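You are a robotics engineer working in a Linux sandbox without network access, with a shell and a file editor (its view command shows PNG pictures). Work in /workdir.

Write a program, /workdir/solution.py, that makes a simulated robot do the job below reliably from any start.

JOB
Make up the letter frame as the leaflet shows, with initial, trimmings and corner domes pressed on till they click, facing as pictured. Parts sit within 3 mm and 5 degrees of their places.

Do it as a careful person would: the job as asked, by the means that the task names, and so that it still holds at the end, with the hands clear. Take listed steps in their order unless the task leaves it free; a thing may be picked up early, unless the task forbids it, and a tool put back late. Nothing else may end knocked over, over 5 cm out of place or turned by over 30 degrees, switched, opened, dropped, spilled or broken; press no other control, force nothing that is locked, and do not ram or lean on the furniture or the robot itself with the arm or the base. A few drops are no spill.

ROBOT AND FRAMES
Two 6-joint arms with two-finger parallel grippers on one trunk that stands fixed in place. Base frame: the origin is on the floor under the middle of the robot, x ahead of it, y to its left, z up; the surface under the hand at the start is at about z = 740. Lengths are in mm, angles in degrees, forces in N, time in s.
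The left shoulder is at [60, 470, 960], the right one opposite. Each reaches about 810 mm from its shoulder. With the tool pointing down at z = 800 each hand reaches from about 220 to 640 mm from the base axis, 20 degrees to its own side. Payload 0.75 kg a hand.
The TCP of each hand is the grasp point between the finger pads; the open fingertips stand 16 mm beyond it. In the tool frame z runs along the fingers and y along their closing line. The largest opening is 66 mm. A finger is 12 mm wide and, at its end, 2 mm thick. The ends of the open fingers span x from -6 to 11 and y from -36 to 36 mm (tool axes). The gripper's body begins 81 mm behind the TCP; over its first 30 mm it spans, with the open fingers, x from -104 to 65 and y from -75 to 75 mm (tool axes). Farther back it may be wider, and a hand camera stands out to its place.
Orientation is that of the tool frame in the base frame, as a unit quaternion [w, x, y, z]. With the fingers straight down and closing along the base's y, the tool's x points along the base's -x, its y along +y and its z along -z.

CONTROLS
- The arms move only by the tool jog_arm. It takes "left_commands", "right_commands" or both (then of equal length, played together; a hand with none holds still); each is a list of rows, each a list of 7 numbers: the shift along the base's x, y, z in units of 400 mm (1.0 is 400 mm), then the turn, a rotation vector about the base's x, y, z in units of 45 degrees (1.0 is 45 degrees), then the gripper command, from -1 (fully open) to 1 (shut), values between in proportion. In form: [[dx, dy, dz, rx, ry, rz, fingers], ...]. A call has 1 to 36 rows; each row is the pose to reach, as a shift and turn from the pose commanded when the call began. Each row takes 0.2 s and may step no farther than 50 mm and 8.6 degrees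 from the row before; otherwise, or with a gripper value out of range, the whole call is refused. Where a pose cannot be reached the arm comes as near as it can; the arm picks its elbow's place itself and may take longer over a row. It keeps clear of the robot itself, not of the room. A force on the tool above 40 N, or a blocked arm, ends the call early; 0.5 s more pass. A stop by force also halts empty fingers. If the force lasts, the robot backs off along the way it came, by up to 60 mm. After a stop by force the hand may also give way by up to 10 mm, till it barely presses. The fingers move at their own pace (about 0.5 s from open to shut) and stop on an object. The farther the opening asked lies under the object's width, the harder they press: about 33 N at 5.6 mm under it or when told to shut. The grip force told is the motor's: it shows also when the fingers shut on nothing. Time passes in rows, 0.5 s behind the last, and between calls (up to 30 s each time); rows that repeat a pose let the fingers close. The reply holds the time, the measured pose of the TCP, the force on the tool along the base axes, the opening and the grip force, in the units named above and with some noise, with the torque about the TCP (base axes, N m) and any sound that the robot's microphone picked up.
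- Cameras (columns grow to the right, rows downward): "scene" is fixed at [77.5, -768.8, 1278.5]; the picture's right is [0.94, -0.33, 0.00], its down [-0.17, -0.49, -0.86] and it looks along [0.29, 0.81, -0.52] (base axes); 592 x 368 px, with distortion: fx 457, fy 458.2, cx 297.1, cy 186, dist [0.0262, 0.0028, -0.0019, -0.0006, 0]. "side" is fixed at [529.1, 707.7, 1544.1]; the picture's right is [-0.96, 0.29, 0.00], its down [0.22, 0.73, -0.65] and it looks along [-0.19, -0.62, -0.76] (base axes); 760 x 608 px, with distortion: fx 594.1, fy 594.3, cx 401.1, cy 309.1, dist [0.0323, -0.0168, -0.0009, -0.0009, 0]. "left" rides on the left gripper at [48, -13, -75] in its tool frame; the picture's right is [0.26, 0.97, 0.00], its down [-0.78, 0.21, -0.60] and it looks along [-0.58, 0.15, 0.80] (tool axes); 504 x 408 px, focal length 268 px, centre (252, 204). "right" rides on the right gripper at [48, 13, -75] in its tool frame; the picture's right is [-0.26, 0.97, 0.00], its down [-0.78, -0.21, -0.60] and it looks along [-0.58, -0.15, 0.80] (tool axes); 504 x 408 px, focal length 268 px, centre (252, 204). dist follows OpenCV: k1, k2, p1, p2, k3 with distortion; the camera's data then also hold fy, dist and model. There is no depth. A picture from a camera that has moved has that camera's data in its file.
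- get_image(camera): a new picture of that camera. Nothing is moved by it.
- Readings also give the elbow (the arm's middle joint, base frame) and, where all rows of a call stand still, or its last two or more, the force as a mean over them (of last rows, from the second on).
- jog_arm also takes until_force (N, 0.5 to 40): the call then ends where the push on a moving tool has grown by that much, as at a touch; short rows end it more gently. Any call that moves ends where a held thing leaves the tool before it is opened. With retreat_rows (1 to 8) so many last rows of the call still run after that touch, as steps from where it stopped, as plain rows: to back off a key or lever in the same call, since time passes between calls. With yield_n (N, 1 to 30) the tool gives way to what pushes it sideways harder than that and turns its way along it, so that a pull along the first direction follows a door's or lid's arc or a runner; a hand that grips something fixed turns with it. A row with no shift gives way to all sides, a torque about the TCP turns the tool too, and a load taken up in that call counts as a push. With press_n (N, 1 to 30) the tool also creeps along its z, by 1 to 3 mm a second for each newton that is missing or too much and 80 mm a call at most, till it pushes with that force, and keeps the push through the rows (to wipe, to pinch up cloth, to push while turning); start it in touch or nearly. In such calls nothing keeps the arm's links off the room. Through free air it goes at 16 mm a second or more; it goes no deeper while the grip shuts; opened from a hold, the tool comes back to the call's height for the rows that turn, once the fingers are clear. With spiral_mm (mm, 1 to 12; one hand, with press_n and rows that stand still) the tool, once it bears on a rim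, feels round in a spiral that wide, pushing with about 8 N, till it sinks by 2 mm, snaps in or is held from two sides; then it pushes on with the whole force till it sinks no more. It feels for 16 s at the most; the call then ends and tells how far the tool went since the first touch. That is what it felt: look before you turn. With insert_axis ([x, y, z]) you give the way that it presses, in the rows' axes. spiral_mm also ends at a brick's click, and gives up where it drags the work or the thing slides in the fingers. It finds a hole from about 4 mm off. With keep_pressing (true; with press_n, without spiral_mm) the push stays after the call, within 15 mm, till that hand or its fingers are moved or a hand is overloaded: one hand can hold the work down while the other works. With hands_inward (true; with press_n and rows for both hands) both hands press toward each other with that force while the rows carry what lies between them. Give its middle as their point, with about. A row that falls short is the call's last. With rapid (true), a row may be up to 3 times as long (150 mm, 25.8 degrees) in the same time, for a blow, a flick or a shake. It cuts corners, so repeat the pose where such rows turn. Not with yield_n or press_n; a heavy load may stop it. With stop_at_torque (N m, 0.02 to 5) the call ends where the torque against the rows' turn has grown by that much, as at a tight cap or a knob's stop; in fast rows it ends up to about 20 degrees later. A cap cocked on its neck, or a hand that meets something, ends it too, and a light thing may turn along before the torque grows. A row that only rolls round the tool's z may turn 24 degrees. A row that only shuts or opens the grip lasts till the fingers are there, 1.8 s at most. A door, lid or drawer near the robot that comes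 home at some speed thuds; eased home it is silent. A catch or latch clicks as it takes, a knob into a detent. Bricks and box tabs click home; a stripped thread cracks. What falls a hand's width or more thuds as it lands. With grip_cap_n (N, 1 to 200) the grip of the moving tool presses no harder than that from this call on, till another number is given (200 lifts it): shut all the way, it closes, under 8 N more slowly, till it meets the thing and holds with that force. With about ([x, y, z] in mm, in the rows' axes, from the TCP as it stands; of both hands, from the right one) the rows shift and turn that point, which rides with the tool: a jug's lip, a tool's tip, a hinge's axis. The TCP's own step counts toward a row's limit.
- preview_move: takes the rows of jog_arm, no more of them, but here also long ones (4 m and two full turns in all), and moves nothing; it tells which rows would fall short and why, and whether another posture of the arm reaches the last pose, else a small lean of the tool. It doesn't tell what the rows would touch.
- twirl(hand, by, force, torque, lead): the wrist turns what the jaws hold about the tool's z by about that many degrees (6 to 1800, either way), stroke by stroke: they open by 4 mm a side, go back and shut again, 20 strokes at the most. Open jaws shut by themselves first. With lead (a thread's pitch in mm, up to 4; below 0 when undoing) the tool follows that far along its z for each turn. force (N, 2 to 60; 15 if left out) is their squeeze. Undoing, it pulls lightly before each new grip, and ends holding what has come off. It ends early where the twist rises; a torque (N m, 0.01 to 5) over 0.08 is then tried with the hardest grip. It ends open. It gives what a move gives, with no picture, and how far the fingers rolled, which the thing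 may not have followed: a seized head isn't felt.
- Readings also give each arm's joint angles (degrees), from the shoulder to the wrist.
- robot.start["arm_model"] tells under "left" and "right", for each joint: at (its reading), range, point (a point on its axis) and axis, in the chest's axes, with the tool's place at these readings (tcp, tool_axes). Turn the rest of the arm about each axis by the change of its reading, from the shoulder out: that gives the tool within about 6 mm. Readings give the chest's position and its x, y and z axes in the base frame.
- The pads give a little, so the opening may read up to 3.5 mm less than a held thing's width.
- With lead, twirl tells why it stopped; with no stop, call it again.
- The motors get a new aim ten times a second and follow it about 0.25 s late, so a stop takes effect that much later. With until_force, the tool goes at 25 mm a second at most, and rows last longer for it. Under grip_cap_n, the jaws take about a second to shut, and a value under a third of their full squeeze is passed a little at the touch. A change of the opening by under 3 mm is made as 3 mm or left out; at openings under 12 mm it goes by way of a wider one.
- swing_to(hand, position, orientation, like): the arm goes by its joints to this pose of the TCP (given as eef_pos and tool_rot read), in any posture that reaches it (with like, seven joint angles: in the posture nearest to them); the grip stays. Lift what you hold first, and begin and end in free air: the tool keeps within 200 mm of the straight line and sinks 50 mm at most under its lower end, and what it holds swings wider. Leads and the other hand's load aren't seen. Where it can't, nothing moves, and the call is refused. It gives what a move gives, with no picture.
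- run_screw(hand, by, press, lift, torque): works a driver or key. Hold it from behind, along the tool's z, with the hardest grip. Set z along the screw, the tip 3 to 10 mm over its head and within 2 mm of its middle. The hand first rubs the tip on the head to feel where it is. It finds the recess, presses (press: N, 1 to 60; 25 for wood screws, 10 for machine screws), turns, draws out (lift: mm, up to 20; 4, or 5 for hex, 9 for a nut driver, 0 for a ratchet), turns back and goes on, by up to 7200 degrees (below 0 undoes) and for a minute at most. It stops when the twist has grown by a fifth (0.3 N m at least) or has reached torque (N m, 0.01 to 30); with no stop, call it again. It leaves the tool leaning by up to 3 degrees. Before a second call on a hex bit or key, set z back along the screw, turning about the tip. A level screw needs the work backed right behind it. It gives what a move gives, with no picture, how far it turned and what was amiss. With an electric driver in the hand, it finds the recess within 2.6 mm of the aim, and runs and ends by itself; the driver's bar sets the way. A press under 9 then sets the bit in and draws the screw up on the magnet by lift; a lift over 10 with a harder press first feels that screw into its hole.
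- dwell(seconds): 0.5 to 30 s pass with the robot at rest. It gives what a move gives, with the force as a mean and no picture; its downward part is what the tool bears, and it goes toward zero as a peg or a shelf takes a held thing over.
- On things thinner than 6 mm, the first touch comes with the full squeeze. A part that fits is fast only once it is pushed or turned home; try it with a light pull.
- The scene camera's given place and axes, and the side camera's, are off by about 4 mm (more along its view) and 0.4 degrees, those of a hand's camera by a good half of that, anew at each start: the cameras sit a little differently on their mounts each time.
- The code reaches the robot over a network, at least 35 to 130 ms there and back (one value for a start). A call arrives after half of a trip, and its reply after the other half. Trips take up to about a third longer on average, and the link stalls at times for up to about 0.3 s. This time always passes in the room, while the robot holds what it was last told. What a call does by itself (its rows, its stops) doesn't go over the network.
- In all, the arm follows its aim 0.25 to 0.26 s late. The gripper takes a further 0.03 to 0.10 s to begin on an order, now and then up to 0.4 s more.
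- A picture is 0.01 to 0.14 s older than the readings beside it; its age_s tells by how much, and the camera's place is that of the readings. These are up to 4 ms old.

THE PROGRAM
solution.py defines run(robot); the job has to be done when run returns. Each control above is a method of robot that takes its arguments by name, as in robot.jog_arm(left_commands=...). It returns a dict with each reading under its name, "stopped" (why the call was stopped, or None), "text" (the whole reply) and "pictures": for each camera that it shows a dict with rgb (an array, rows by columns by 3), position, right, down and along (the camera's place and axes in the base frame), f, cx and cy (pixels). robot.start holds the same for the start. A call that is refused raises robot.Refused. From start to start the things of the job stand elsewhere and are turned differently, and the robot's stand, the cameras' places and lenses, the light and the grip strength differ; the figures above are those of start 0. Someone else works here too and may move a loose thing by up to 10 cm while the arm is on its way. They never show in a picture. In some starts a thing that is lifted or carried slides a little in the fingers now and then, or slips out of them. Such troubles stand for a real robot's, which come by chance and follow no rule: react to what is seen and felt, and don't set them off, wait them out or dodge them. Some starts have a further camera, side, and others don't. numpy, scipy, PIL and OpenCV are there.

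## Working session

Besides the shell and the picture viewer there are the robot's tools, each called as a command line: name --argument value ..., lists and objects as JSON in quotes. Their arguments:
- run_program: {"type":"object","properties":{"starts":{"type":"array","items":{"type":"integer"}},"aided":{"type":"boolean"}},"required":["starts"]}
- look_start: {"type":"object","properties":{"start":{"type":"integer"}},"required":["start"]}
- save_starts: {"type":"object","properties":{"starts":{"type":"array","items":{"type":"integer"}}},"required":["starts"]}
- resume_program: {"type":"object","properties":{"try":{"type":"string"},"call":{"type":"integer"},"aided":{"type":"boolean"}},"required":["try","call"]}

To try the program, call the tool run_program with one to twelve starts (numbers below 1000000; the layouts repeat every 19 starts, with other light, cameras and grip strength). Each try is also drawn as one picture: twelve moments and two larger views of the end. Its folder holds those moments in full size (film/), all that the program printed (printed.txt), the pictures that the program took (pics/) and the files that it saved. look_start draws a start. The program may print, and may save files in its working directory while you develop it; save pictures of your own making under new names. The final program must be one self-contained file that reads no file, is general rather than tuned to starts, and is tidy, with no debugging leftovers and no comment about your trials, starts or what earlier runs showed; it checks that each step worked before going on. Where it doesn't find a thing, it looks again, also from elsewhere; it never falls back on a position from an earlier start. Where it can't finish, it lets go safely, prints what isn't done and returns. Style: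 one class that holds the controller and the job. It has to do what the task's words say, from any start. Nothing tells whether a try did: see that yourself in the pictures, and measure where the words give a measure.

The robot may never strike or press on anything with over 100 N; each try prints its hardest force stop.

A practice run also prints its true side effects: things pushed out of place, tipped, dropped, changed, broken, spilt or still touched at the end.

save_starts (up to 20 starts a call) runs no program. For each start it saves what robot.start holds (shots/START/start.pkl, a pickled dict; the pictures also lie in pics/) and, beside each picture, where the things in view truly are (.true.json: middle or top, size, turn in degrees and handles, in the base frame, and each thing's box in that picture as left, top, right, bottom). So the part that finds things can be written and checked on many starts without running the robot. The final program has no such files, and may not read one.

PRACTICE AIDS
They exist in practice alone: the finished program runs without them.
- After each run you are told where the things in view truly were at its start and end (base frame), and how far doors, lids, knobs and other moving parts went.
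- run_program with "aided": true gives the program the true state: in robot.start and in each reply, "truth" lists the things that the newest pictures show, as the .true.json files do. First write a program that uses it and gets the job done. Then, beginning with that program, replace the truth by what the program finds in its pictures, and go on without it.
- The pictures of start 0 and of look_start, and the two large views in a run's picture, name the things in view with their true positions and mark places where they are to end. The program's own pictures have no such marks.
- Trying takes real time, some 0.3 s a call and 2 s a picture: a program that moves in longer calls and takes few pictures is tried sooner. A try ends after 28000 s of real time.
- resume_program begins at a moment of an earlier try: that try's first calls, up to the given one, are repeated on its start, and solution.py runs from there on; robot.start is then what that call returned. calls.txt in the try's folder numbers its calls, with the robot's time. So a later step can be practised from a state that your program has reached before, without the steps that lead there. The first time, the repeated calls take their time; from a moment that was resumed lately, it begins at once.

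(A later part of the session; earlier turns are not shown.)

```bash
cd /workdir; cat src/d_motion.py
```

```text
class FrameMaker:
    """Drives both arms, keeps track of the parts and does the job."""

    TRIES = 12    # picks for one step

    def __init__(self, robot):
        self.robot = robot
        self.now = robot.start
        self.errors = {hand: np.zeros(30) for hand in HANDS}
        self.aim = {hand: self.readings(hand) for hand in HANDS}
        self.drag = {hand: np.zeros(6) for hand in HANDS}
        self.opening = {hand: FULL_OPENING for hand in HANDS}
        self.green = {hand: None for hand in HANDS}
        self.open_view = {}
        self.active = None
        self.board = flat(500, 0, BOARD_TOP, -90)
        self.tray = self.riser = None
        self.right_limit = -np.inf
        self.sightings = []
        self.fingertips = {}
        self.parts = [Record(kind=KINDS[name], pose=None, done=False, suspect=name == 'card', askew=False,
                             regrips=0, bad_grips=[]) for name, *_ in STEPS]
        self.doubts = []
        self.surveys = 0
        self.held = None
        self.clicks = 0

    # ------------------------------------------------------------ moving the arms

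    def readings(self, hand):
        """The joint angles, sharpened with the reading of the tool's pose."""
        joints = np.array(self.now[f'{hand}_joint angles'])[[0, 1, 3, 4, 5, 6]] * JOINT_SIGNS[hand]
        read = shift(*self.now[f'{hand}_eef_pos'])
        read[:3, :3] = Rotation.from_quat(np.roll(self.now[f'{hand}_tool_rot'], -1)).as_matrix()
        pose, rates = forward(hand, joints), jacobian(hand, joints)
        rows = np.vstack([np.radians(rates[:3]) / .07, rates[3:] / .08, np.eye(6) / .05])
        gaps = np.r_[(read - pose)[:3, 3] / .07, rotation_between(pose, read) / .08, np.zeros(6)]
        return joints + np.linalg.lstsq(rows, gaps, rcond=None)[0]

    def tool(self, hand, joints=None):
        """Where the tool truly is now, or would be at these readings."""
        joints = self.readings(hand) if joints is None else joints
        return forward(hand, joints + joint_error(hand, joints, self.errors[hand]))

    def joints_for(self, hand, pose):
        """The readings at which the tool truly has this pose."""
        joints, errors = backward(hand, pose), self.errors[hand]
        return joints - joint_error(hand, joints - joint_error(hand, joints, errors), errors)

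    def note(self, reply):
        self.now = reply
        heard = ' '.join(line for line in reply['text'].splitlines() if line.startswith('heard'))
        self.clicks += 'snap' in heard or 'click' in heard

    def swing(self, hand, joints):
        """Sets the command outright; rows can only move it from where it stands."""
        pose = forward(hand, joints)
        quaternion = np.roll(Rotation.from_matrix(pose[:3, :3]).as_quat(), 1)
        like = np.insert(joints * JOINT_SIGNS[hand], 2, 0)
        self.note(self.robot.swing_to(hand=hand, position=pose[:3, 3].tolist(),
                                      orientation=quaternion.tolist(), like=like.tolist()))
        self.aim[hand] = np.array(joints, float)

    def play(self, hand, path, opening=None, **options):
        """Commands the joints along a path; raises if the robot stops on the way."""
        if opening is not None:
            self.opening[hand] = float(np.clip(opening, 0, FULL_OPENING))
        steps, last = [], self.aim[hand]
        for joints in np.minimum(path, JOINT_CEILING):
            before, after = forward(hand, last), forward(hand, joints)
            count = int(max(norm((after - before)[:3, 3]) / 40, norm(rotation_between(before, after)) / 7,
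                            abs(joints - last).max() / 7)) + 1
            steps.extend(np.linspace(last, joints, count + 1)[1:])
            last = joints
        for first in range(0, len(steps), 36):
            chunk = np.array(steps[first:first + 36])
            origin, poses = forward(hand, self.aim[hand]), forward(hand, chunk)
            rows = np.c_[(poses - origin)[:, :3, 3] / 400, rotation_between(origin, poses) / 45,
                         np.full(len(chunk), 1 - 2 * self.opening[hand] / FULL_OPENING)]
            self.note(self.robot.jog_arm(**{f'{hand}_commands': rows.tolist()}, **options))
            self.aim[hand] = chunk[-1]
            if self.now['stopped']:
                self.aim[hand] = self.readings(hand)
                raise InterruptedError(f"the {hand} arm was stopped: {self.now['stopped']}")

    def set_fingers(self, hand, opening, **options):
        self.play(hand, [self.aim[hand]] * 6, opening, **options)

    def floor_for_travel(self, points):
        """Least height for a travelling hand: over the table, the robot's stand and the next kit."""
        stand = np.clip(2 * (215 - points[..., 0]), 0, 65)
        neighbour = np.clip(2 * (self.right_limit + 25 - points[..., 1]), 0, 50)
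        return self.board[2, 3] + CARRY_HEIGHT + np.maximum(stand, neighbour)

    def past_leaflet(self, points):
        """How far points lie beyond a plane in front of the leaflet, which leans back."""
        return points[..., 0] - self.board[0, 3] - 115 - .47 * (points[..., 2] - self.board[2, 3] + 8)

    def travel(self, hand, pose, opening=None):
        """Goes by the joints to a pose in free air, lifted and drawn back wherever it must be."""
        if self.active not in (None, hand):
            self.park(self.active)
        self.active = hand
        start, end = self.readings(hand), self.joints_for(hand, pose)
        path = np.linspace(start, end, int(abs(end - start).max() / 3.5) + 2)
        points = hand_points(hand, FULL_OPENING)
        if self.held and self.held.hand == hand:
            points = np.vstack([points, moved(self.held.pose, self.held.part.kind.corners)])
        for _ in range(3):
            world = moved(self.tool(hand, path), points)
            detour = np.c_[-np.maximum(self.past_leaflet(world).max(1), 0), np.zeros(len(path)),
                           np.maximum((self.floor_for_travel(world) - world[..., 2]).max(1), 0)]
            path[:, :3] = arm_joints(hand, joint_frames(hand, path)[4][:, :3, 3] + detour)
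        path = np.vstack([path, end, end])
        self.play(hand, path + play_of_joints(hand, path)[0], opening)
        middle, width = play_of_joints(hand, end)
        if (abs(self.readings(hand) - end) > width + 1).any():
            self.swing(hand, end + middle)

    def glide(self, hand, pose, step=15, opening=None):
        """Goes straight to a pose nearby, leading each joint by its friction."""
        start, joints = self.tool(hand), self.readings(hand)
        offset, rotation = (pose - start)[:3, 3], rotation_between(start, pose)
        count = int(max(norm(offset) / step, norm(rotation) / 5)) + 1
        path = []
        for share in np.arange(1, count + 1) / count:
            between = screw(np.r_[0, 0, 0, rotation * share]) @ start
            between[:3, 3] = start[:3, 3] + offset * share
            target = self.joints_for(hand, between)
            self.drag[hand] = np.clip((target - joints) * count / .1, -1, 1)
            middle, width = play_of_joints(hand, target)
            lead = middle + self.drag[hand] * width
            path += [target + lead] if path else [joints + lead, target + lead]
            joints = target
        self.play(hand, path + path[-1:], opening)

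    def rise(self, hand, height, step=8):
        self.glide(hand, shift(z=height) @ self.tool(hand), step)

    def nudge(self, hand, step):
        """Turns joints by a small step, first taking up the friction of those that reverse."""
        drag, width = np.sign(step), play_of_joints(hand, self.aim[hand])[1]
        self.play(hand, [self.aim[hand] + step + (drag - self.drag[hand]) * width] * 2)
        self.drag[hand] = drag

    def settle(self, hand, point, goal, tolerance, headroom=0):
        """Brings a tool point to a goal or, with headroom, on to the shoulder's arc above it."""
        start = self.aim[hand]
        for _ in range(12):
            rates = np.radians(jacobian(hand, self.readings(hand), point)[:3, :3])
            level = rates - np.outer(rates[:, 1], rates[2] / rates[2, 1])
            gap = goal - spot_of(self.tool(hand), point)
            aside = norm(gap - rates[:, 1] * gap[2] / rates[2, 1])
            if aside < tolerance and (headroom or abs(gap[2]) < .7) or abs(self.aim[hand] - start).max() > 4:
                break
            step = np.clip(np.linalg.solve(rates, gap), -2, 2)
            step[norm(level * step, axis=0) < .6 * tolerance] = 0
            climb = gap[2] - rates[2, 2] * step[2]
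            if headroom:
                climb = climb + headroom + 1.5 if -climb < headroom else 0
            step[1] = climb / rates[2, 1] if abs(climb) > .5 else 0
            self.nudge(hand, np.r_[.85 * step, 0, 0, 0])

    def lower_onto(self, hand, pose, point):
        """Brings the tool down to a pose with one of its points exactly in place; the shoulder goes last."""
        goal = spot_of(pose, point)
        outward = (goal - SHOULDER[hand])[:2]
        self.glide(hand, shift(z=9) @ pose, 8)
        self.glide(hand, shift(*1.5 * outward / norm(outward), 5) @ pose, 4)
        self.settle(hand, point, goal, .4, headroom=2)
        rate = np.radians(jacobian(hand, self.readings(hand), point)[2, 1])
        self.nudge(hand, np.array([0, (goal - spot_of(self.tool(hand), point))[2] / rate, 0, 0, 0, 0]))

    def bear_down(self, hand, point, forces, floor):
        """Pushes a tool point straight down with each force in turn, following what gives way.

        A force is given with the height that the point must have come under before it is used.
        Ends at a click or at the floor, eases off, and gives the height that was reached.
        """
        rest, clicks, top = self.aim[hand], self.clicks, spot_of(self.tool(hand), point)[2]
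        rates = jacobian(hand, self.readings(hand), point)
        down = np.degrees(np.linalg.solve(rates, [0, 0, -1, 0, 0, 0]))
        lead = (np.clip(down / .02, -1, 1) - self.drag[hand]) * play_of_joints(hand, rest)[1]

        def command(force):
            sunk = max(top - height, 0)
            return rest + down * sunk + lead * min(sunk / 3, 1) - force * rates[2] / STIFFNESS

        height = top
        for force, entry in forces:
            moving = height < entry
            while moving and self.clicks == clicks and height > floor and self.now[f'{hand}_ft_force'][2] < 35:
                self.play(hand, [command(force)] * 2)
                before, height = height, spot_of(self.tool(hand), point)[2]
                moving = before - height > .6
        self.play(hand, [command(0), command(-4)])
        return height

    def park(self, hand):
        self.travel(hand, shift(290, 400 * SIDE[hand], 900) @ pointing(-10 * SIDE[hand], 0))
        self.active = None

    def look(self, hand):
        """A picture from the hand's camera, taken once the arm has come to rest."""
        for _ in range(8):
            before = self.readings(hand)
            self.note(self.robot.dwell(seconds=.5))
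            if abs(self.readings(hand) - before).max() < .15:
                break
        picture = self.robot.get_image(camera=hand)['pictures'][hand]
        mount = camera_mount(hand, self.errors[hand])
        view = make_view(picture, self.tool(hand) @ mount, mount, self.now[f'{hand}_gripper_width'])
        view.green = self.green[hand]
        return view

    # ------------------------------------------------------------ calibration

    def find_board(self):
        """Finds the board roughly, with a fixed camera or else from above with a hand."""
        found = []
        for camera in self.robot.start['pictures']:
            if camera not in HANDS:
                found.append(board_in(make_view(self.robot.get_image(camera=camera)['pictures'][camera])))
        for hand, x in product(HANDS, (440, 360, 500)):
            if found and min(misfit for misfit, _ in found) < .3:
                break
            self.travel(hand, shift(x, 100 * SIDE[hand], 950) @ pointing(-45 * SIDE[hand], 0))
            found.append(board_in(self.look(hand)))
            self.park(hand)
        misfit, board = min(found, key=lambda pair: pair[0])
        if misfit > 1:
            raise RuntimeError('the board was not found')
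        self.board = board

    def calibration_poses(self, hand, view):
        """Poses that show many pegs, each as unlike those before it as can be; the highest first."""
        x, y, z, heading, tilt = np.array(list(product(
            range(-150, 31, 45), range(-60, 151, 42), (55, 100), range(-180, 180, 20), (0, 20, 40)))).T
        middle = self.board[:3, 3]
        poses = shift(middle[0] + x, middle[1] + y * SIDE[hand], middle[2] + z) @ pointing(heading, tilt)
        joints = backward(hand, poses)
        world = moved(poses, hand_points(hand, FULL_OPENING))
        free = (self.past_leaflet(world).max(1) < -20) & (world[..., 2] > self.floor_for_travel(world)).all(1)
        cameras = Record(**{**vars(view), 'pose': poses @ CAMERA_MOUNT[hand]})
        pegs = moved(self.board, PEGS)
        rays = cameras.pose[:, None, :3, 3] - pegs
        shown = sample(cv2.erode(view.clear, np.ones((15, 15))), project(cameras, pegs)) > 0
        shown = (shown & (rays[..., 2] > .42 * norm(rays, axis=-1))).sum(1)
        usable = free & (strain(joints) < 2) & (shown >= 7)
        poses, joints = poses[usable], joints[usable] * [2, 2, 1, .7, 1, .7]
        chosen = np.argmax((shown + z / 20 - tilt / 10)[usable])
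        distance = np.full(len(poses), np.inf)
        while distance[chosen] > 0:
            yield poses[chosen]
            distance = np.minimum(distance, norm(joints - joints[chosen], axis=1))
            chosen = distance.argmax()

    def calibrate(self, hand):
        """Learns an arm's joint errors and its camera's mount from pictures of the pegs."""
        self.open_view[hand], good, greens, views = self.look(hand), 0, [], []
        for tries, pose in enumerate(self.calibration_poses(hand, self.open_view[hand])):
            if good >= 12 or tries >= 26:
                break
            self.travel(hand, pose)
            view = self.look(hand)
            views.append(view)
            numbers, pixels = match_pegs(view, self.board, 60 if good < 3 else 25)
            if len(set(numbers)) >= (5 if good else 7):
                self.sightings.append(Record(hand=hand, joints=self.readings(hand), numbers=numbers,
                                             pixels=pixels, focal=view.focal, centre=view.centre))
                self.adjust_calibration()
                good = sum(seen.hand == hand for seen in self.sightings)
                felt = project(view, moved(self.board, np.vstack([circle(30, 0), circle(60, 0)])))
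                greens.extend(sample(view.image, felt)[sample(view.clear, felt) > 0])
        if good < 6:
            raise RuntimeError(f'the {hand} camera does not make out the pegs')
        self.green[hand] = np.median(greens, 0)
        for _ in range(2):
            self.fingertips[hand] = Record(pixels=fingertips_in(views, camera_mount(hand, self.errors[hand])),
                                           focal=view.focal, centre=view.centre)
            self.adjust_calibration()

    def adjust_calibration(self):
        """Fits both arms and the board to all sightings; drops one that doesn't agree."""
        x, y, z = self.board[:3, 3]
        start = np.r_[self.errors['left'], self.errors['right'], x, y, z, yaw_of(self.board)]

        def misses(values):
            pegs, result = moved(flat(*values[60:]), PEGS), {}
            for hand, errors in zip(HANDS, values[:60].reshape(2, 30)):
                own = [index for index, seen in enumerate(self.sightings) if seen.hand == hand]
                joints = np.reshape([self.sightings[index].joints for index in own], (-1, 6))
                for index, pose in zip(own, camera_pose(hand, joints, errors)):
                    seen = self.sightings[index]
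                    result[index] = project(Record(pose=pose, **vars(seen)), pegs[seen.numbers]) - seen.pixels
            return [result[index].ravel() for index in sorted(result)]

        def residuals(values, softness):
            miss = np.concatenate(misses(values)) / .35
            errors = dict(zip(HANDS, values[:60].reshape(2, 30)))
            tips = [project(Record(pose=camera_mount(hand, errors[hand]), **vars(seen)), OPEN_TIPS) - seen.pixels
                    for hand, seen in self.fingertips.items()]
            return np.r_[miss / (1 + softness * miss ** 2) ** .25, np.ravel(tips) / .25,
                         values[:60] / np.tile(ERROR_SPREAD, 2), (values[62] - BOARD_TOP) / .3]

        values = least_squares(residuals, start, args=(0,), max_nfev=6).x
        values = least_squares(residuals, values, args=(.25,), max_nfev=12).x
        misfits = [np.percentile(abs(miss), 70) for miss in misses(values)]
        if max(misfits) > 2.5:
            del self.sightings[int(np.argmax(misfits))]
            values = least_squares(residuals, start, args=(.25,)).x if self.sightings else start
        self.errors = dict(zip(HANDS, values[:60].reshape(2, 30)))
        self.board = flat(*values[60:])

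    def prepare(self):
        for hand in HANDS:
            pose = shift(290, 400 * SIDE[hand], 940) @ pointing(-10 * SIDE[hand], 0)
            self.swing(hand, backward(hand, pose))
        self.find_board()
        for hand in HANDS:
            self.calibrate(hand)
```

```bash
cd /workdir; sed -n 1,300p src/e_job.py
```

```text
    # ------------------------------------------------------------ finding the parts

    def look_at(self, points, distance, headings=range(0, 360, 15), unlike=()):
        """A picture of some points, from as steeply above and with as little strain as can be.

        Given earlier views, it is taken by the same hand from another side than those.
        """
        heading, tilt = np.array(list(product(headings, range(-15, 50, 10)))).T
        middle, choices = points.mean(0), []
        for hand in HANDS:
            centre = spot_of(CAMERA_MOUNT[hand], distance * np.array([0, -.366, .93]))
            poses = shift(*middle) @ turn(2, heading) @ turn(1, 180 - tilt) @ shift(*-centre)
            lowest = moved(poses, hand_points(hand, FULL_OPENING))
            poses = shift(z=np.maximum((self.floor_for_travel(lowest) - lowest[..., 2]).max(1), 0)) @ poses
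            cameras = Record(**{**vars(self.open_view[hand]), 'pose': poses @ CAMERA_MOUNT[hand]})
            shown = sample(cv2.erode(cameras.clear, np.ones((21, 21))), project(cameras, points)).mean(1)
            world = moved(poses, hand_points(hand, FULL_OPENING))
            beyond = np.maximum(self.past_leaflet(world), 170 - world[..., 0]).max(1)
            costs = (strain(backward(hand, poses)) + 15 * (1 - shown) + ((tilt + 10) / 25) ** 2
                     + np.maximum(beyond, 0) / 3 + (hand != self.active) * (1 + 6 * len(unlike)))
            for other in unlike:
                rays = [(pose[..., :3, 3] - middle) / distance for pose in (cameras.pose, other.pose)]
                costs += 10 * np.exp(-(norm(rays[0] - rays[1], axis=1) / .6) ** 2)
            choices.append((costs.min(), hand, poses[costs.argmin()]))
        _, hand, pose = min(choices, key=lambda choice: choice[0])
        self.travel(hand, pose, FULL_OPENING)
        return self.look(hand)

    def close_view(self, kind, pose, unlike=()):
        return self.look_at(moved(pose, kind.corners), 130 + .6 * kind.size, unlike=unlike)

    def level_at(self, x, y):
        """Height of the fitted card, the board, the tray's floor or the table at a spot."""
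        card = [(CARD, self.parts[0].pose)] if self.parts[0].done else []
        for shape, pose in card + [(BOARD, self.board), (TRAY.shape, self.tray)]:
            *half, top = shape.solids[0].max(0)
            if (abs(spot_of(inverse(pose), (x, y, 0))[:2]) < half).all():
                return pose[2, 3] + top
        return TABLE_TOP

    def lying(self, kind, x, y, yaw):
        """The pose of a part that lies level at a spot; the card may lie on its riser."""
        raised = kind.shape is CARD and self.riser is not None and norm(self.riser[:2, 3] - [x, y]) < 20
        return flat(x, y, RISER_TOP if raised else self.level_at(x, y), yaw)

    def table_chart(self, views, corner, cells, pitch):
        chart = mosaic(views, corner, cells, pitch)
        paint(chart.free, corner, pitch, TABLE, self.board, 1)
        return chart

    def plausible(self, chart, kind):
        """Weights for where a kind may lie: left of the next kit, small parts mostly in the tray,
        and less so where it was sought in vain."""
        x, y = np.moveaxis(chart.grid, -1, 0)
        weights = np.float32(y > self.right_limit) * chart.free
        if kind.size < 60:
            weights *= .6 * (x < self.board[0, 3] + 120)
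            paint(weights, chart.corner, chart.pitch, TRAY.shape, self.tray, 1)
        for doubted, spot in self.doubts:
            if doubted is kind:
                weights[norm(chart.grid - spot, axis=-1) < 15] *= .7
        return weights

    def survey(self, sought=None):
        """Looks the whole table over, each time from other places; tells whether all loose parts show."""
        variant, views = self.surveys % 3, []
        self.surveys += 1
        for u, v in ((-340, -165), (-340, 20), (-115, -165), (-115, 0), (115, 0), (115, -165), (330, -165), (330, 20)):
            spot = spot_of(self.board, (u, v - 15 * variant, 0))
            headings = np.arange(-20, 21, 10) - np.sign(spot[1]) * 25 * variant
            views.append(self.look_at(moved(shift(*spot), circle(20, 0)), 320 - 30 * variant, headings=headings))
        chart = self.table_chart(views, MAP_CORNER, tuple(MAP_SIZE // 2), 2.)
        _, x, y, yaw = best_match(chart, TRAY)
        self.tray = flat(x, y, TRAY_FLOOR, yaw)
        self.right_limit = moved(self.tray, TRAY_RIM.solids[0])[:, 1].min() - 10
        return self.share_out(chart, sought)

    def share_out(self, chart, sought):
        """Gives each loose part its best patch, the sought kind and then the clearest first."""
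        queue, complete = [], True
        for part in self.parts:
            if part.done:
                strike_out(chart, part)
            else:
                queue.append((np.inf, part))
        while queue:
            _, part = queue.pop(0)
            score, x, y, yaw = best_match(chart, part.kind, self.plausible(chart, part.kind))
            evidence = score * np.sqrt(part.kind.size) * (1.5 if part.kind is sought else 1)
            if queue and evidence < queue[0][0]:
                queue = [(min(bound, evidence) if other.kind is part.kind else bound, other) for bound, other in queue]
                queue = sorted([(evidence, part)] + queue, key=lambda entry: -entry[0])
            elif score > .13:
                part.pose = self.lying(part.kind, x, y, yaw)
                strike_out(chart, part)
            else:
                complete = False
        return complete

    def find_near(self, view, part):
        """The best level pose of a part in a view of where it was thought to lie, and its score."""
        kind, expected = part.kind, part.pose[:2, 3]
        reach = 110 + kind.size / 2
        chart = self.table_chart([view], expected - reach, (int(reach / .75),) * 2, 1.5)
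        for other in self.parts:
            if other is not part and other.pose is not None:
                strike_out(chart, other)
        near = norm(chart.grid - expected, axis=-1) < 20
        match, x, y, yaw = best_match(chart, kind, np.where(near, 1, .7 * self.plausible(chart, kind)))
        if match < .1:
            (x, y), yaw = expected, yaw_of(part.pose)
        pose, score = measure(view, kind, self.lying(kind, x, y, yaw))
        self.trace('inspect', kind.name, match, score, pose[:3, 3], yaw_of(pose), pose[:2, 3] - expected)
        return pose, score

    def inspect(self, part):
        """Looks closely at a loose part, from several sides if it may lie askew; tells whether it was measured."""
        kind, part.askew = part.kind, False
        for _ in range(3):
            expected, views = part.pose, [self.close_view(kind, part.pose)]
            part.pose, score = self.find_near(views[0], part)
            if norm((part.pose - expected)[:2, 3]) < 20:
                break
        if score > .58 and not part.suspect:
            return True
        for _ in range(2):
            views.append(self.close_view(kind, part.pose, views))
        pose, agreement = measure_askew(views, kind, part.pose)
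        level = flat(*pose[:3, 3], yaw_of(pose))
        if kind.shape is CARD and self.riser is None and abs(pose[2, 3] - RISER_TOP) < 3:
            self.riser = shift(z=RISER_TOP - pose[2, 3]) @ level
            part.pose, score = self.riser, 0
        lowest = moved(pose, kind.corners)[:, 2].min() - part.pose[2, 3]
        self.trace('askew', agreement, pose[:3, 3], slope_of(pose), lowest)
        if agreement > .5 and (slope_of(pose) > min(12, 500 / kind.size) or lowest > 3):
            part.pose, part.askew = pose, True
            return True
        part.pose, score = max([(part.pose, score)] + [self.find_near(view, part) for view in views[1:]],
                               key=lambda fit: fit[1])
        if score < .5:
            self.doubts.append((kind, part.pose[:2, 3]))
        return score >= .5

    # ------------------------------------------------------------ choosing grips

    def fittings(self):
        """The pegs and pins of the board, and the parts that are in their places, in board axes."""
        pegs = [peg_shape(u, v, 11 if z > 5 else 7) for u, v, z in PEGS]
        pins = [peg_shape(u, v, 19, 2.5) for u, v in PINS]
        placed = [part for part in self.parts if part.done]
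        return joined(pegs + pins + [part.kind.shape for part in placed],
                      [np.eye(4)] * len(pegs + pins) + [inverse(self.board) @ part.pose for part in placed])

    def relief(self, part):
        """Height charts of all but one part, widened a little and widened by a safe margin."""
        x, y = np.mgrid[:MAP_SIZE[0], :MAP_SIZE[1]] + MAP_CORNER[:, None, None]
        leaflet = max(self.board[0, 3] + 122, moved(part.pose, part.kind.corners)[:, 0].max() + 25)
        chart = np.float32(TABLE_TOP + np.maximum.reduce([(x - leaflet) / .47, 92 * (x < 171),
                                                          85 * (y < self.right_limit - 10), 0 * x]))
        things = [(TRAY_RIM, self.tray), (TRAY.shape, self.tray), (HOLDERS, self.board), (BOARD, self.board),
                  (RISER, self.riser), (self.fittings(), self.board)]
        things += [(other.kind.shape, other.pose) for other in self.parts if other is not part and not other.done]
        for shape, pose in things:
            if pose is not None:
                paint(chart, MAP_CORNER, 1, shape, pose)
        return [cv2.dilate(chart, cv2.getStructuringElement(cv2.MORPH_ELLIPSE, (size, size))) for size in (3, 11)]

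    def grips_for(self, part):
        """Tool poses in a part's axes, with their widths and what each costs in itself."""
        kind = part.kind
        u, v, width, heading, tilt, toll = np.array(
            [(*spot, width, heading, tilt, toll) for spot, width, headings, tilts, toll in kind.grips
             for heading, tilt in product(headings, range(-115, 156, 10) if part.askew else tilts)]).T
        clearance = max(kind.clearance, self.level_at(*part.pose[:2, 3]) - part.pose[2, 3] + .7)
        poses = shift(u, v, clearance + tip_drop(np.clip(tilt, -25, 65))) @ pointing(heading, tilt)
        costs = toll + (np.hypot(u, v) / 45) ** 2
        if part.askew:
            costs += ((part.pose @ poses)[:, 2, 1] / .2) ** 2
        else:
            costs += (tilt / np.where(tilt > 0, 30, 20)) ** 2
        for bad in part.bad_grips:
            costs += 4 * np.exp(-(norm(rotation_between(poses, bad), axis=1) / 12) ** 2)
        return Record(poses=poses, widths=width, costs=costs)

    def grip_costs(self, hand, grips, pose, relief, margin):
        """What each grip costs at a pose of the part, by the arm's strain and by what is in the way."""
        tools = pose @ grips.poses
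        costs = np.maximum(strain(backward(hand, tools)), strain(backward(hand, shift(z=35) @ tools)))
        near_limit = (costs > 3) & (costs < 130)
        if near_limit.any():
            costs[near_limit] = np.maximum(*[strain(self.joints_for(hand, shift(z=z) @ tools[near_limit])) for z in (0, 35)])
        for width in set(grips.widths[costs < 100]):
            chosen = (costs < 100) & (grips.widths == width)
            points = hand_points(hand, min(width + margin, FULL_OPENING))
            world = moved(tools[chosen], points)
            heights = world[..., 2] - 5 * (points[:, 2] < -30)
            hard, soft = ((sample(chart, world[..., 1::-1] - MAP_CORNER[::-1]) - heights).max(1) for chart in relief)
            costs[chosen] += 100 * (hard > 1.5) + np.clip(soft - 1.5, 0, 2)
        return costs

    def costs_at(self, grips, pose, relief, margin):
        return np.array([self.grip_costs(hand, grips, pose, relief, margin) for hand in HANDS])

    def best_move(self, grips, costs):
        """The cheapest hand and grip, given what they cost at the ends of a move."""
        side, number = np.unravel_index((costs + grips.costs).argmin(), costs.shape)
        return Record(cost=costs[side, number] + grips.costs[number], hand=HANDS[side], grip=grips.poses[number],
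                      width=grips.widths[number], rest=None)

    def resting_places(self, part, relief):
        """Level poses in which a part may be put down: where it lies, or between the arms."""
        kind = part.kind
        grid = moved(self.board, level_loop(list(product(range(-195, 196, 15), range(-200, 1, 10))), 0))
        grid[:, 2] = TABLE_TOP
        spots = [self.lying(kind, *part.pose[:2, 3], 0)[:3, 3]]
        footprint = np.vstack([kind.corners * share for share in np.linspace(0, 1.1, 12)])
        footprint = np.unique(np.round(footprint[:, :2] / 4), axis=0) * 4
        yaws = yaw_of(self.board) + np.arange(0, 360, 15 if kind.size > 50 else 30)
        taken = []
        for spot in spots + sorted(grid, key=lambda spot: np.hypot(spot[0] - 60, abs(spot[1]) + 470)):
            if len(taken) < 6 and all(norm(spot - other) > 28 for other in taken):
                poses = flat(*spot, yaws)
                under = sample(relief[1], moved(poses, level_loop(footprint, 0))[..., 1::-1] - MAP_CORNER[::-1])
                free = under.max(1) < spot[2] + .5
                if spot[2] == RISER_TOP:
                    free &= abs(wrapped(yaws - yaw_of(self.riser), 180)) < 25
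                if free.any():
                    taken.append(spot)
                    yield from poses[free]

    def endings(self, kind, place, early):
        """Ways on to the pegs: upright or leaning, and guided all the way or let go early."""
        for yaw, lean in product(range(0, 360, kind.period or 30), kind.leans):
            if early or lean == 0 or (abs(lean) <= 12 and not kind.clicks):
                leaning = turn(2, -yaw) @ kind.hinge @ turn(0, lean) @ inverse(kind.hinge) @ turn(2, yaw)
                yield Record(place=place @ turn(2, yaw), lean=leaning, early=early, toll=(lean / 5) ** 2 + 3 * (lean != 0) + 8 * early,
                             height=kind.peg - 4 if early else 1.5 + abs(lean) / 5)

    def plan(self, part, place):
        """The next move: to the part's place if one grip serves for both ends, or else to a resting place."""
        relief, grips = self.relief(part), self.grips_for(part)
        taking, endings = self.costs_at(grips, part.pose, relief, 14), []
        for early in (False, True):
            if not any((ending.costs + grips.costs).min() < 12 for ending in endings):
                for ending in self.endings(part.kind, place, early):
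                    pose = self.board @ ending.place @ shift(z=ending.height) @ ending.lean
                    ending.costs = self.costs_at(grips, pose, relief, 6) + ending.toll
                    endings.append(ending)
        setting = np.min([ending.costs for ending in endings], 0)
        ending = min(endings, key=lambda ending: (taking + ending.costs + grips.costs).min())
        best = self.best_move(grips, taking + ending.costs + 1000 * part.askew)
        best.ending, toll = ending, 4 + 4 * part.regrips
        for rest in self.resting_places(part, relief) if best.cost > toll + 1 else []:
            there = self.costs_at(grips, rest, relief, 14)
            move = self.best_move(grips, taking + there)
            move.rest = rest
            if not part.askew:
                move.cost += toll + self.best_move(grips, there + setting).cost
            best = min(best, move, key=lambda move: move.cost)
        return best

    # ------------------------------------------------------------ handling

    def pick_up(self, part, move):
        """Finds a part from just above it, feels its support and grips it; tells whether it is held."""
        hand, kind, opening = move.hand, part.kind, min(move.width + 14, FULL_OPENING)
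        self.travel(hand, shift(z=33) @ part.pose @ move.grip, opening)
        view = self.look(hand)
        if part.askew:
            pose, score = best_fit([view], kind.shape, NEARBY @ part.pose, [3, 3, .01, .01, .01, .01], shift(*part.pose[:3, 3]))
            self.trace('above', hand, score, (pose - part.pose)[:2, 3])
            pose = pose if score > .45 else part.pose
            self.lower_onto(hand, pose @ move.grip, PINCH)
            return self.grip(part, move, pose)
        pose, score = locate(view, kind, part.pose, 3)
        self.trace('above', hand, score, (pose - part.pose)[:2, 3], wrapped(yaw_of(pose) - yaw_of(part.pose)))
        if score < .35 or norm((pose - part.pose)[:2, 3]) > 8:
            return False
        rise = self.feel_level(hand, pose @ move.grip, self.level_at(*pose[:2, 3]), opening)
        self.trace('rise', rise)
        if abs(rise) > 5.5:
            self.rise(hand, 35)
            return False
        return self.grip(part, move, locate(view, kind, shift(z=rise) @ pose, 2)[0])

    def grip(self, part, move, pose):
        """Shuts the fingers on a part, follows how that moves it, and lifts it; tells whether it is held."""
        hand, kind, opening = move.hand, part.kind, self.opening[move.hand]
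        self.glide(hand, pose @ move.grip, 4)
        self.settle(hand, PINCH, spot_of(pose @ move.grip, PINCH), .6)
        edges = traced(self.look(hand), kind.shape, pose)
        self.set_fingers(hand, 0, grip_cap_n=kind.squeeze)
        view = self.look(hand)
        tool, width = self.tool(hand), self.now[f'{hand}_gripper_width']
        centred = shift(*-(inverse(tool) @ pose @ move.grip)[1, 3] * tool[:3, 1]) @ pose
        gripped, score = follow(view, edges, centred, [1.1, .7, .01, .01, .01, kind.swivel], pinch_frame(tool))
        self.trace('shut', width, score, (inverse(pinch_frame(tool)) @ (gripped - centred))[:2, 3], wrapped(yaw_of(gripped) - yaw_of(pose)))
        if not (width > .6 * move.width if part.askew else abs(width - move.width) < 3 and score > .25):
            self.let_go(hand, opening)
            return False
```

```bash
cd /workdir; sed -n 301,600p src/e_job.py; cat src/dev.py src/e15.py src/e12.py src/z_run.py
```

```text
        in_tool = inverse(tool) @ (gripped if score > .25 else centred)
        self.held = Record(hand=hand, part=part, pose=in_tool, first_pose=in_tool, width=width,
                           edges=traced(view, kind.shape, tool @ in_tool))
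        self.rise(hand, 12 + 10 * part.askew, 4)
        return True

    def feel_level(self, hand, tool, level, opening):
        """Touches the support with the open fingertips; gives how much higher it is than was thought."""
        tips = np.vstack([finger_points(opening, side)[:6] for side in (1, -1)])
        lowest = moved(tool, tips)[:, 2]
        tip = tips[lowest < lowest.min() + .3].mean(0)
        self.lower_onto(hand, shift(z=level - lowest.min()) @ tool, tip)
        return self.bear_down(hand, tip, [(4, np.inf)], level - 7) + TOUCH_GIVE - level

    def set_lightly(self, pose):
        """Lowers the held part till it bears; gives how much higher than this pose that is."""
        hand, point = self.held.hand, self.held.pose[:3, 3]
        self.lower_onto(hand, self.tool_for(shift(z=1) @ pose), point)
        return self.bear_down(hand, point, [(3.5, np.inf)], pose[2, 3] - 6) + TOUCH_GIVE - pose[2, 3]

    def check_hold(self, view):
        """Follows the held part's sliding in the fingers; tells whether its pose is still well known."""
        held, kind, tool = self.held, self.held.part.kind, self.tool(self.held.hand)
        frame, first = pinch_frame(tool), tool @ held.first_pose
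        pose, score = follow(view, held.edges, first, [.3, .05, 1.5, .1, 3, kind.swivel], frame)
        _, tipped, turned = frame[:3, :3].T @ rotation_between(first, pose)
        self.trace('hover', score, (inverse(frame) @ (pose - first))[[0, 2], 3], tipped, turned, self.now[f'{held.hand}_gripper_width'])
        if not self.still_holding():
            raise InterruptedError(f'the {kind.name} slipped out of the fingers')
        if score > .3:
            held.pose = inverse(tool) @ pose
        return score > .3 and abs(tipped) < 10 and abs(turned) < 3 and norm((pose - first)[:3, 3]) < 4

    def still_holding(self):
        return self.held is not None and self.now[f'{self.held.hand}_gripper_width'] > .5 * self.held.width

    def let_go(self, hand, opening):
        self.held = None
        self.play(hand, [self.aim[hand]] * 4, opening)
        self.rise(hand, 35, 7)

    def put_down(self, pose):
        hand, part = self.held.hand, self.held.part
        self.travel(hand, shift(z=30) @ pose @ inverse(self.held.pose))
        sure = self.check_hold(self.look(hand))
        rise = self.set_lightly(pose)
        self.trace('down', rise)
        part.pose, part.suspect = pose, part.askew or not sure or abs(rise) > 3.5
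        part.regrips, part.askew = part.regrips + (not part.askew), False
        self.let_go(hand, self.held.width + 10)

    def set_aside(self):
        """Puts the held part down wherever that is easiest."""
        held, relief = self.held, self.relief(self.held.part)
        grips = Record(poses=inverse(held.pose)[None], widths=np.array([held.width]))
        self.put_down(min(self.resting_places(held.part, relief),
                          key=lambda rest: self.grip_costs(held.hand, grips, rest, relief, 10)[0]))

    def recover(self):
        """After a stop: frees the hand, and notes where a part that slipped out has fallen."""
        hand, held = self.active, self.held
        self.note(self.robot.dwell(seconds=1))
        if self.still_holding():
            self.rise(hand, 20)
            return self.set_aside()
        if held:
            pose = self.tool(hand) @ held.pose
            held.part.pose = self.lying(held.part.kind, *pose[:2, 3], yaw_of(pose))
            held.part.suspect = True
        self.let_go(hand, self.now[f'{hand}_gripper_width'] + 10)

    # ------------------------------------------------------------ fitting a part

    def feel_goal(self, goal, raised):
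        """Sharpens the held part's place by setting it on the peg beside its hole, and by the sight of a pin."""
        hand, kind = self.held.hand, self.held.part.kind
        view = self.look(hand)
        self.check_hold(view)
        rise = self.set_lightly(goal @ raised @ shift(*5 * self.held.pose[1, :3]))
        self.rise(hand, 10 - min(rise, 0), 4)
        felt = shift(z=rise if abs(rise) < 4 else 0) @ goal
        if kind.shape is not DOME:
            self.trace('felt', rise)
            return felt
        seen, score = best_fit([view], PIN_IN_HOLE, NEARBY @ felt, [3, 3, .01, .01, .01, .01], None, (3, 2, 1.3, .9, .7))
        self.trace('felt', rise, score, (inverse(pinch_frame(self.tool(hand))) @ (seen - felt))[:2, 3])
        return seen if score > .6 else felt

    def tool_for(self, pose):
        """The tool pose that brings the held part to a pose; one that has tipped is levelled if the arm allows."""
        held = self.held
        levelled, as_gripped = pose @ inverse(held.pose), pose @ inverse(held.first_pose)
        as_gripped[:3, 3] += pose[:3, 3] - spot_of(as_gripped, held.pose[:3, 3])
        strains = strain(self.joints_for(held.hand, np.array([levelled, as_gripped])))
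        return levelled if strains[0] < strains[1] + 4 else as_gripped

    def set_on_pegs(self, ending):
        """Lowers the held part on to its pegs, feeling round if it misses; tells whether it is on."""
        held, goal = self.held, self.board @ ending.place
        hand, kind = held.hand, held.part.kind
        raised = shift(z=kind.peg) @ ending.lean
        self.travel(hand, shift(z=28) @ goal @ raised @ inverse(held.pose))
        if ending.early or kind.shape is DOME:
            goal = self.feel_goal(goal, raised)
        over, way = goal @ raised, 0
        top, home = over[2, 3], kind.clicks and kind.size < 60 and not ending.early
        floor = top - kind.peg + (-1.5 if home else ending.height)
        entered = top - 2 if ending.early else top - 3 if home or ending.toll else floor + 2.5
        forces = [(4, np.inf), (8, np.inf), (11, np.inf)]
        forces += [(force, entered) for force in range(14, int(.8 * kind.squeeze) + 1, 3) if home]
        for along, across in SEARCH:
            if not self.check_hold(self.look(hand)):
                break
            tool, point = self.tool_for(over), held.pose[:3, 3]
            self.lower_onto(hand, shift(*pinch_frame(tool)[:3, :3] @ [way * along, across, -.5]) @ tool, point)
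            self.trace('at', (inverse(pinch_frame(tool)) @ np.r_[spot_of(self.tool(hand), point) - over[:3, 3], 0])[:3])
            height = self.bear_down(hand, point, forces, floor)
            self.trace('set', way * along, across, height - goal[2, 3], self.clicks)
            if height < entered:
                return True
            way = way or (-1 if height > top - .5 else 1)
            self.rise(hand, top + 9 - height, 4)
        return False

    def press(self, part, crown, force, offset=(0, 0)):
        """Presses on a spot of a part with the shut fingertips, ever harder till it clicks."""
        heading, tilt = np.array(list(product(ALL_ROUND, range(0, 66, 5)))).T
        tips = finger_points(0, 1)
        contact = np.where(tilt[:, None] > 3, tips[0], tips[2])
        grips = Record(poses=turn(2, heading) @ turn(1, 180 - tilt) @ shift(*-contact.T), widths=0 * tilt,
                       costs=(tilt / 25) ** 2)
        costs = self.costs_at(grips, shift(*spot_of(part.pose, crown)), self.relief(part), 0)
        move = self.best_move(grips, costs + [[2 * (hand != self.active)] for hand in HANDS])
        hand, point = move.hand, inverse(move.grip)[:3, 3]
        self.travel(hand, shift(*spot_of(part.pose, crown) + [0, 0, 30]) @ move.grip, 20)
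        pose, score = locate(self.look(hand), part.kind, part.pose, 2)
        spot = spot_of(pose if score > .55 and norm((pose - part.pose)[:2, 3]) < 3.5 else part.pose, crown)
        tool = shift(*spot) @ move.grip
        self.set_fingers(hand, 0, grip_cap_n=200)
        self.lower_onto(hand, shift(*pinch_frame(tool)[:3, :3] @ [*offset, 1]) @ tool, point)
        height = self.bear_down(hand, point, [(push, np.inf) for push in range(6, force + 1, 5)],
                                self.board[2, 3] + crown[2] - 3)
        self.trace('pressed', hand, move.cost, score, (pose - part.pose)[:2, 3], offset, height - spot[2], self.clicks)
        self.rise(hand, 35)
        self.play(hand, [self.aim[hand]] * 3, 30)

    def straighten(self, part, twist):
        """Turns a part on its peg, as far toward a twist as one grip allows."""
        relief, grips = self.relief(part), self.grips_for(part)
        twist = np.clip(twist, -45, 45)
        move = self.best_move(grips, sum(self.costs_at(grips, part.pose @ turn(2, yaw), relief, 8) for yaw in (0, twist)))
        self.trace('straighten', move.hand, move.cost, twist)
        if move.cost < 100:
            self.travel(move.hand, shift(z=33) @ part.pose @ move.grip, move.width + 8)
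            pose, _ = locate(self.look(move.hand), part.kind, part.pose, 2)
            self.lower_onto(move.hand, shift(z=1) @ pose @ move.grip, PINCH)
            self.set_fingers(move.hand, 0, grip_cap_n=part.kind.squeeze)
            self.glide(move.hand, shift(z=1) @ pose @ turn(2, twist) @ move.grip, 2)
            self.trace('twisted', self.now[f'{move.hand}_gripper_width'])
            self.let_go(move.hand, move.width + 6)

    def facing_error(self, part, goal):
        """How far a part on its peg is turned from its place; None if it isn't seen there."""
        kind, views = part.kind, []
        pose, score = locate(self.look(self.active), kind, part.pose, 2)
        while score < .6 or norm((pose - goal)[:2, 3]) > 3.5:
            self.trace('unsure', score, (inverse(goal) @ pose)[:3, 3], wrapped(yaw_of(pose) - yaw_of(goal)))
            if len(views) == 2:
                return None
            views.append(self.close_view(kind, goal, views))
            pose, score = measure(views[-1], kind, part.pose)
        self.trace('placed', score, (inverse(goal) @ pose)[:3, 3], wrapped(yaw_of(pose) - yaw_of(goal)))
        return wrapped(yaw_of(pose) - yaw_of(goal)) if kind.period else 0

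    def secure(self, part, goal, clicks):
        """Presses a part on its peg till it has clicked, and turns it as pictured; tells whether it is so."""
        kind, offsets, twists = part.kind, list(SEARCH[:5]), 0
        while True:
            error = self.facing_error(part, goal)
            if error is None:
                return self.clicks > clicks
            part.pose = goal @ flat(0, 0, 1.5 * (self.clicks == clicks), error)
            if kind.size < 60 and abs(error) > 3 + twists / 2 and twists < 4 + abs(error) // 45:
                self.straighten(part, -error)
                twists += 1
            elif self.clicks == clicks and offsets:
                self.press(part, kind.crowns[0], 36, offsets.pop(0))
            else:
                break
        if self.clicks == clicks or abs(error) > 5:
            raise RuntimeError(f'the {kind.name} is on its peg but would not ' + ('turn' if self.clicks > clicks else 'click'))
        return True

    def bed_in(self, part, goal):
        """Sees that the card or a moulding lies flat on its pegs, tapping it down if not; tells whether it does."""
        kind = part.kind
        crowns = np.array(kind.crowns, float)
        span = crowns[0] - crowns[1]
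        for taps in range(4):
            views = [self.close_view(kind, goal)]
            views.append(self.close_view(kind, goal, views))
            starts = [goal @ screw(np.r_[0, 0, lift, np.cross(span, [0, 0, 1]) / norm(span) * slope])
                      for lift, slope in ((0, 0), (kind.peg, 0), (kind.peg / 2, 5), (kind.peg / 2, -5))]
            part.pose, score = best_fit(views, kind.shape, starts, [2, 2, 3, 3, 3, 2])
            gaps = moved(inverse(goal) @ part.pose, crowns) - crowns
            self.trace('bedded', score, gaps, slope_of(part.pose))
            if score < .5 or abs(gaps[:, :2]).max() > 4:
                break
            if gaps[:, 2].max() < 4:
                return True
            if taps < 3:
                self.press(part, crowns[gaps[:, 2].argmax()], 11)
        return False

    def advance(self, part, place, clicks):
        """Brings a part one move nearer to its place; gives its pose there once it sits right."""
        kind = part.kind
        if not self.inspect(part):
            self.survey(kind)
            return None
        goal = self.board @ place
        if kind.clicks and not part.askew and norm((part.pose - goal)[:2, 3]) < 3.5:
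            return goal if self.secure(part, goal, clicks) else None
        move = self.plan(part, place)
        self.trace('plan', move.hand, move.cost, 'tilt', 180 - slope_of(move.grip), 'rest', (move.rest[:3, 3], yaw_of(move.rest))
                   if move.rest is not None else ('lean', slope_of(move.ending.lean), move.ending.early))
        if move.cost > 100:
            raise RuntimeError(f'no grip brings the {kind.name} to its place')
        if not self.pick_up(part, move):
            part.suspect = True
            part.bad_grips.append(move.grip)
            if len(part.bad_grips) % 2 == 0:
                self.survey(kind)
        elif move.rest is not None:
            self.put_down(move.rest)
        elif self.set_on_pegs(move.ending):
            goal = self.board @ move.ending.place
            part.pose, part.suspect = goal, True
            self.let_go(move.hand, self.held.width + 6)
            if self.secure(part, goal, clicks) if kind.clicks else self.bed_in(part, goal):
                return goal
        else:
            part.bad_grips.append(move.grip)
            self.set_aside()
        return None

    def fit_part(self, name, place):
        """Does one step of the leaflet, trying again where something goes wrong."""
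        clicks, stopped = self.clicks, False
        for _ in range(self.TRIES):
            try:
                if stopped:
                    self.recover()
                    stopped = False
                loose = [part for part in self.parts if part.kind.name == name and not part.done]
                if all(part.pose is None for part in loose):
                    self.survey(KINDS[name])
                    continue
                part = min((part for part in loose if part.pose is not None),
                           key=lambda part: norm((part.pose - self.board @ place)[:2, 3]))
                goal = self.advance(part, place, clicks)
                if goal is not None:
                    part.pose, part.done = goal, True
                    return
            except (InterruptedError, self.robot.Refused) as stop:
                print(stop)
                self.trace('STOP', stop)
                stopped = True
        raise RuntimeError(f'the {name} would not go on')

    def trace(self, *values):
        pass

    def withdraw(self):
        """Puts down what is still held and takes the hand clear."""
        for _ in range(3):
            try:
                if self.held:
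                    self.recover()
                if self.active:
                    self.park(self.active)
                return
            except (InterruptedError, self.robot.Refused) as stop:
                print(stop)

    def do_job(self):
        try:
            self.prepare()
            while not self.survey() and self.surveys < 3:
                print('Not all parts were seen; looking again.')
            for name, *place in STEPS:
                self.fit_part(name, flat(*place))
        except (RuntimeError, InterruptedError, self.robot.Refused) as trouble:
            print('Stopped:', trouble)
        self.withdraw()
        missing = [part.kind.name for part in self.parts if not part.done]
        print('Not done: ' + ', '.join(missing) if missing else 'The frame is made up.')


# ---- development wrapper
import pickle, time, traceback
np.set_printoptions(precision=2,suppress=True,linewidth=220)
class Tap:
    def __init__(s,robot): s.r=robot; s.start=robot.start; s.Refused=robot.Refused; s.n=0; s.last=None
    def __getattr__(s,k):
        def f(**kw):
            s.n+=1; r=getattr(s.r,k)(**kw); s.last=r
            if k!='get_image':
                for ln in r['text'].split('\n'):
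                    if not ln.startswith(('left','right','chest','time_s','stops so')): OUT.append(f'   >> {s.n} {ln[:200]}')
            return r
        return f
OUT=[]
def fmt(v):
    if isinstance(v,(float,np.floating)): return f'{v:.2f}'
    if isinstance(v,(tuple,list)): return '('+' '.join(map(fmt,v))+')'
    if isinstance(v,np.ndarray): return '['+' '.join(f'{x:.1f}' for x in v.ravel())+']'
    return str(v)
class Dev(FrameMaker):
    TRIES=7
    def __init__(s,robot): s.log=[]; s.tag=''; s.truth=None; s.pushes=None; super().__init__(Tap(robot))
    def trace(s,*v): OUT.append(f'{s.robot.n} '+' '.join(map(fmt,v)))
    def look(s,hand):
        import sys
        v=super().look(hand); r=s.robot.last; s.truth=r.get('truth'); v.n=s.robot.n; f=sys._getframe(1); tag=f.f_code.co_name
        while f.f_code.co_name in ('look_at','close_view','<listcomp>'): f=f.f_back; tag=f.f_code.co_name
        s.log.append(dict(n=s.robot.n,tag=tag,name=s.tag,hand=hand,q=s.readings(hand),now={k:v for k,v in s.now.items() if k.startswith(hand)},err=s.errors[hand].copy(),board=s.board.copy(),w=s.now[hand+'_gripper_width'],truth=s.truth,green=s.green[hand],focal=v.focal,
                          held=s.held and (s.held.part.kind.name,s.held.pose.copy()),parts=[(p.kind.name,None if p.pose is None else p.pose.copy(),p.done) for p in s.parts],tray=s.tray,riser=s.riser))
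        return v
    inject=None; fails=0; allowed=2
    def play(s,hand,path,opening=None,**k):
        import sys
        if s.inject is not None and s.held and sys._getframe(2).f_code.co_name=='set_on_pegs' and sys._getframe(1).f_code.co_name=='travel':
            rng,s.inject=s.inject,None; P=(inverse(s.board)@s.tool(hand,path)@s.held.pose)[:,:2,3]; over=np.nonzero((abs(P)<[130,105]).all(1))[0]
            i=int(rng.choice(over if len(over) else len(path))); i=max(min(i,len(path)-3)-2,0)
            super().play(hand,path[:i+1]); super().play(hand,path[i:i+4],s.held.width+14); super().play(hand,[s.aim[hand]]*2); super().play(hand,[s.aim[hand]]*5,0)
            raise InterruptedError('injected drop')
        try: super().play(hand,path,opening,**k)
        finally:
            if s.pushes is not None: s.pushes.append((*(spot_of(s.tool(hand),s.pp)-s.p0),s.now[hand+'_ft_force'][2]))
    def bear_down(s,hand,point,forces,floor):
        s.pp=point; s.p0=spot_of(s.tool(hand),point); s.pushes=[]
        try: return super().bear_down(hand,point,forces,floor)
        finally: s.trace('   push',' '.join(f'{p[2]:.1f}/{p[3]:.0f}' for p in s.pushes),'side',np.array(s.pushes[-1][:2])); s.pushes=None
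    def tell(s,name):
        key=name.split()[-1]; s.trace('truth',[(np.array(x['centre']),x['yaw'],x['tilt']) for x in s.truth or [] if key in x['name'] and abs(x['centre'][1]-s.board[1,3])<160 and abs(x['centre'][0]-s.board[0,3])<140])
    def inspect(s,part):
        sus=part.suspect; r=super().inspect(part)
        if sus or part.askew or not r: s.tell(part.kind.name)
        return r
    def fit_part(s,name,place):
        s.tag=name; s.trace('=====',name,place[:2,3],'cpu',round(time.process_time()))
        try: super().fit_part(name,place)
        except Exception as e:
            s.trace('FAILED',e); print('FAILED',name,str(e)[:80]); s.fails+=1
            if not isinstance(e,RuntimeError): OUT.append(traceback.format_exc())
            if s.fails>s.allowed: raise
            if s.held: s.recover()
    def share_out(s,chart,sought):
        r=super().share_out(chart,sought); s.trace('survey',r,[(p.kind.name[:7],None if p.pose is None else np.r_[p.pose[:2,3],yaw_of(p.pose)].round()) for p in s.parts if not p.done]); return r
    def closeups(s):
        s.tag='end'
        for u,v in ((0,-47),(-60,10),(60,0)): s.look_at(moved(s.board,circle(30,10,u,v)),150)
        s.look_at(moved(s.board,circle(100,10)),300); s.withdraw()
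    def prepare(s):
        super().prepare()
        for h in HANDS:
            M=[project(Record(pose=camera_pose(h,x.joints,s.errors[h]),**vars(x)),moved(s.board,PEGS)[x.numbers])-x.pixels for x in s.sightings if x.hand==h]
            s.trace(h,len(M),'rms',float(np.sqrt((np.vstack(M)**2).mean())),s.errors[h][:12],s.errors[h][24:])
        s.trace('board',s.board[:3,3],yaw_of(s.board))
    def save(s):
        open('trace.txt','w').write('\n'.join(OUT)+'\n')
        pickle.dump(dict(log=s.log,errors=s.errors,board=s.board,sight=s.sightings,start=s.robot.start.get('truth')),open('log.pkl','wb'))
def drops(s,order,seed):
    s.survey(); s.allowed=8; s.TRIES=5; rng=np.random.default_rng(seed)
    for i in order:
        name,*pl=STEPS[i]; s.inject=rng; s.fit_part(name,flat(*pl))
    s.closeups()
def run(robot):
    b=Dev(robot)
    try:
        b.prepare(); b.prepare=lambda:0; card=[t['centre'] for t in robot.start.get('truth') or [] if t['name']=='mount card']; at=lambda x,y: bool(card) and norm(np.array(card[0][:2])-[x,y])<8
        if at(267,70): drops(b,range(12),1)
        elif at(291,-28): drops(b,[12,13,14,15,16,17,18,19,2,3,5,6,10,11],2)
        else: b.do_job(); b.closeups()
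    except Exception as e: OUT.append(traceback.format_exc()); print('CRASH',str(e)[:100])
    finally: b.save(); print('calls',b.robot.n,'pictures',len(b.log),'cpu',round(time.process_time()))
def run(robot):
    b=Dev(robot)
    try: b.do_job()
    except Exception: traceback.print_exc()
    finally: b.save(); print('calls',b.robot.n,'pictures',len(b.log),'cpu',round(time.process_time()))


def run(robot):
    FrameMaker(robot).do_job()
```

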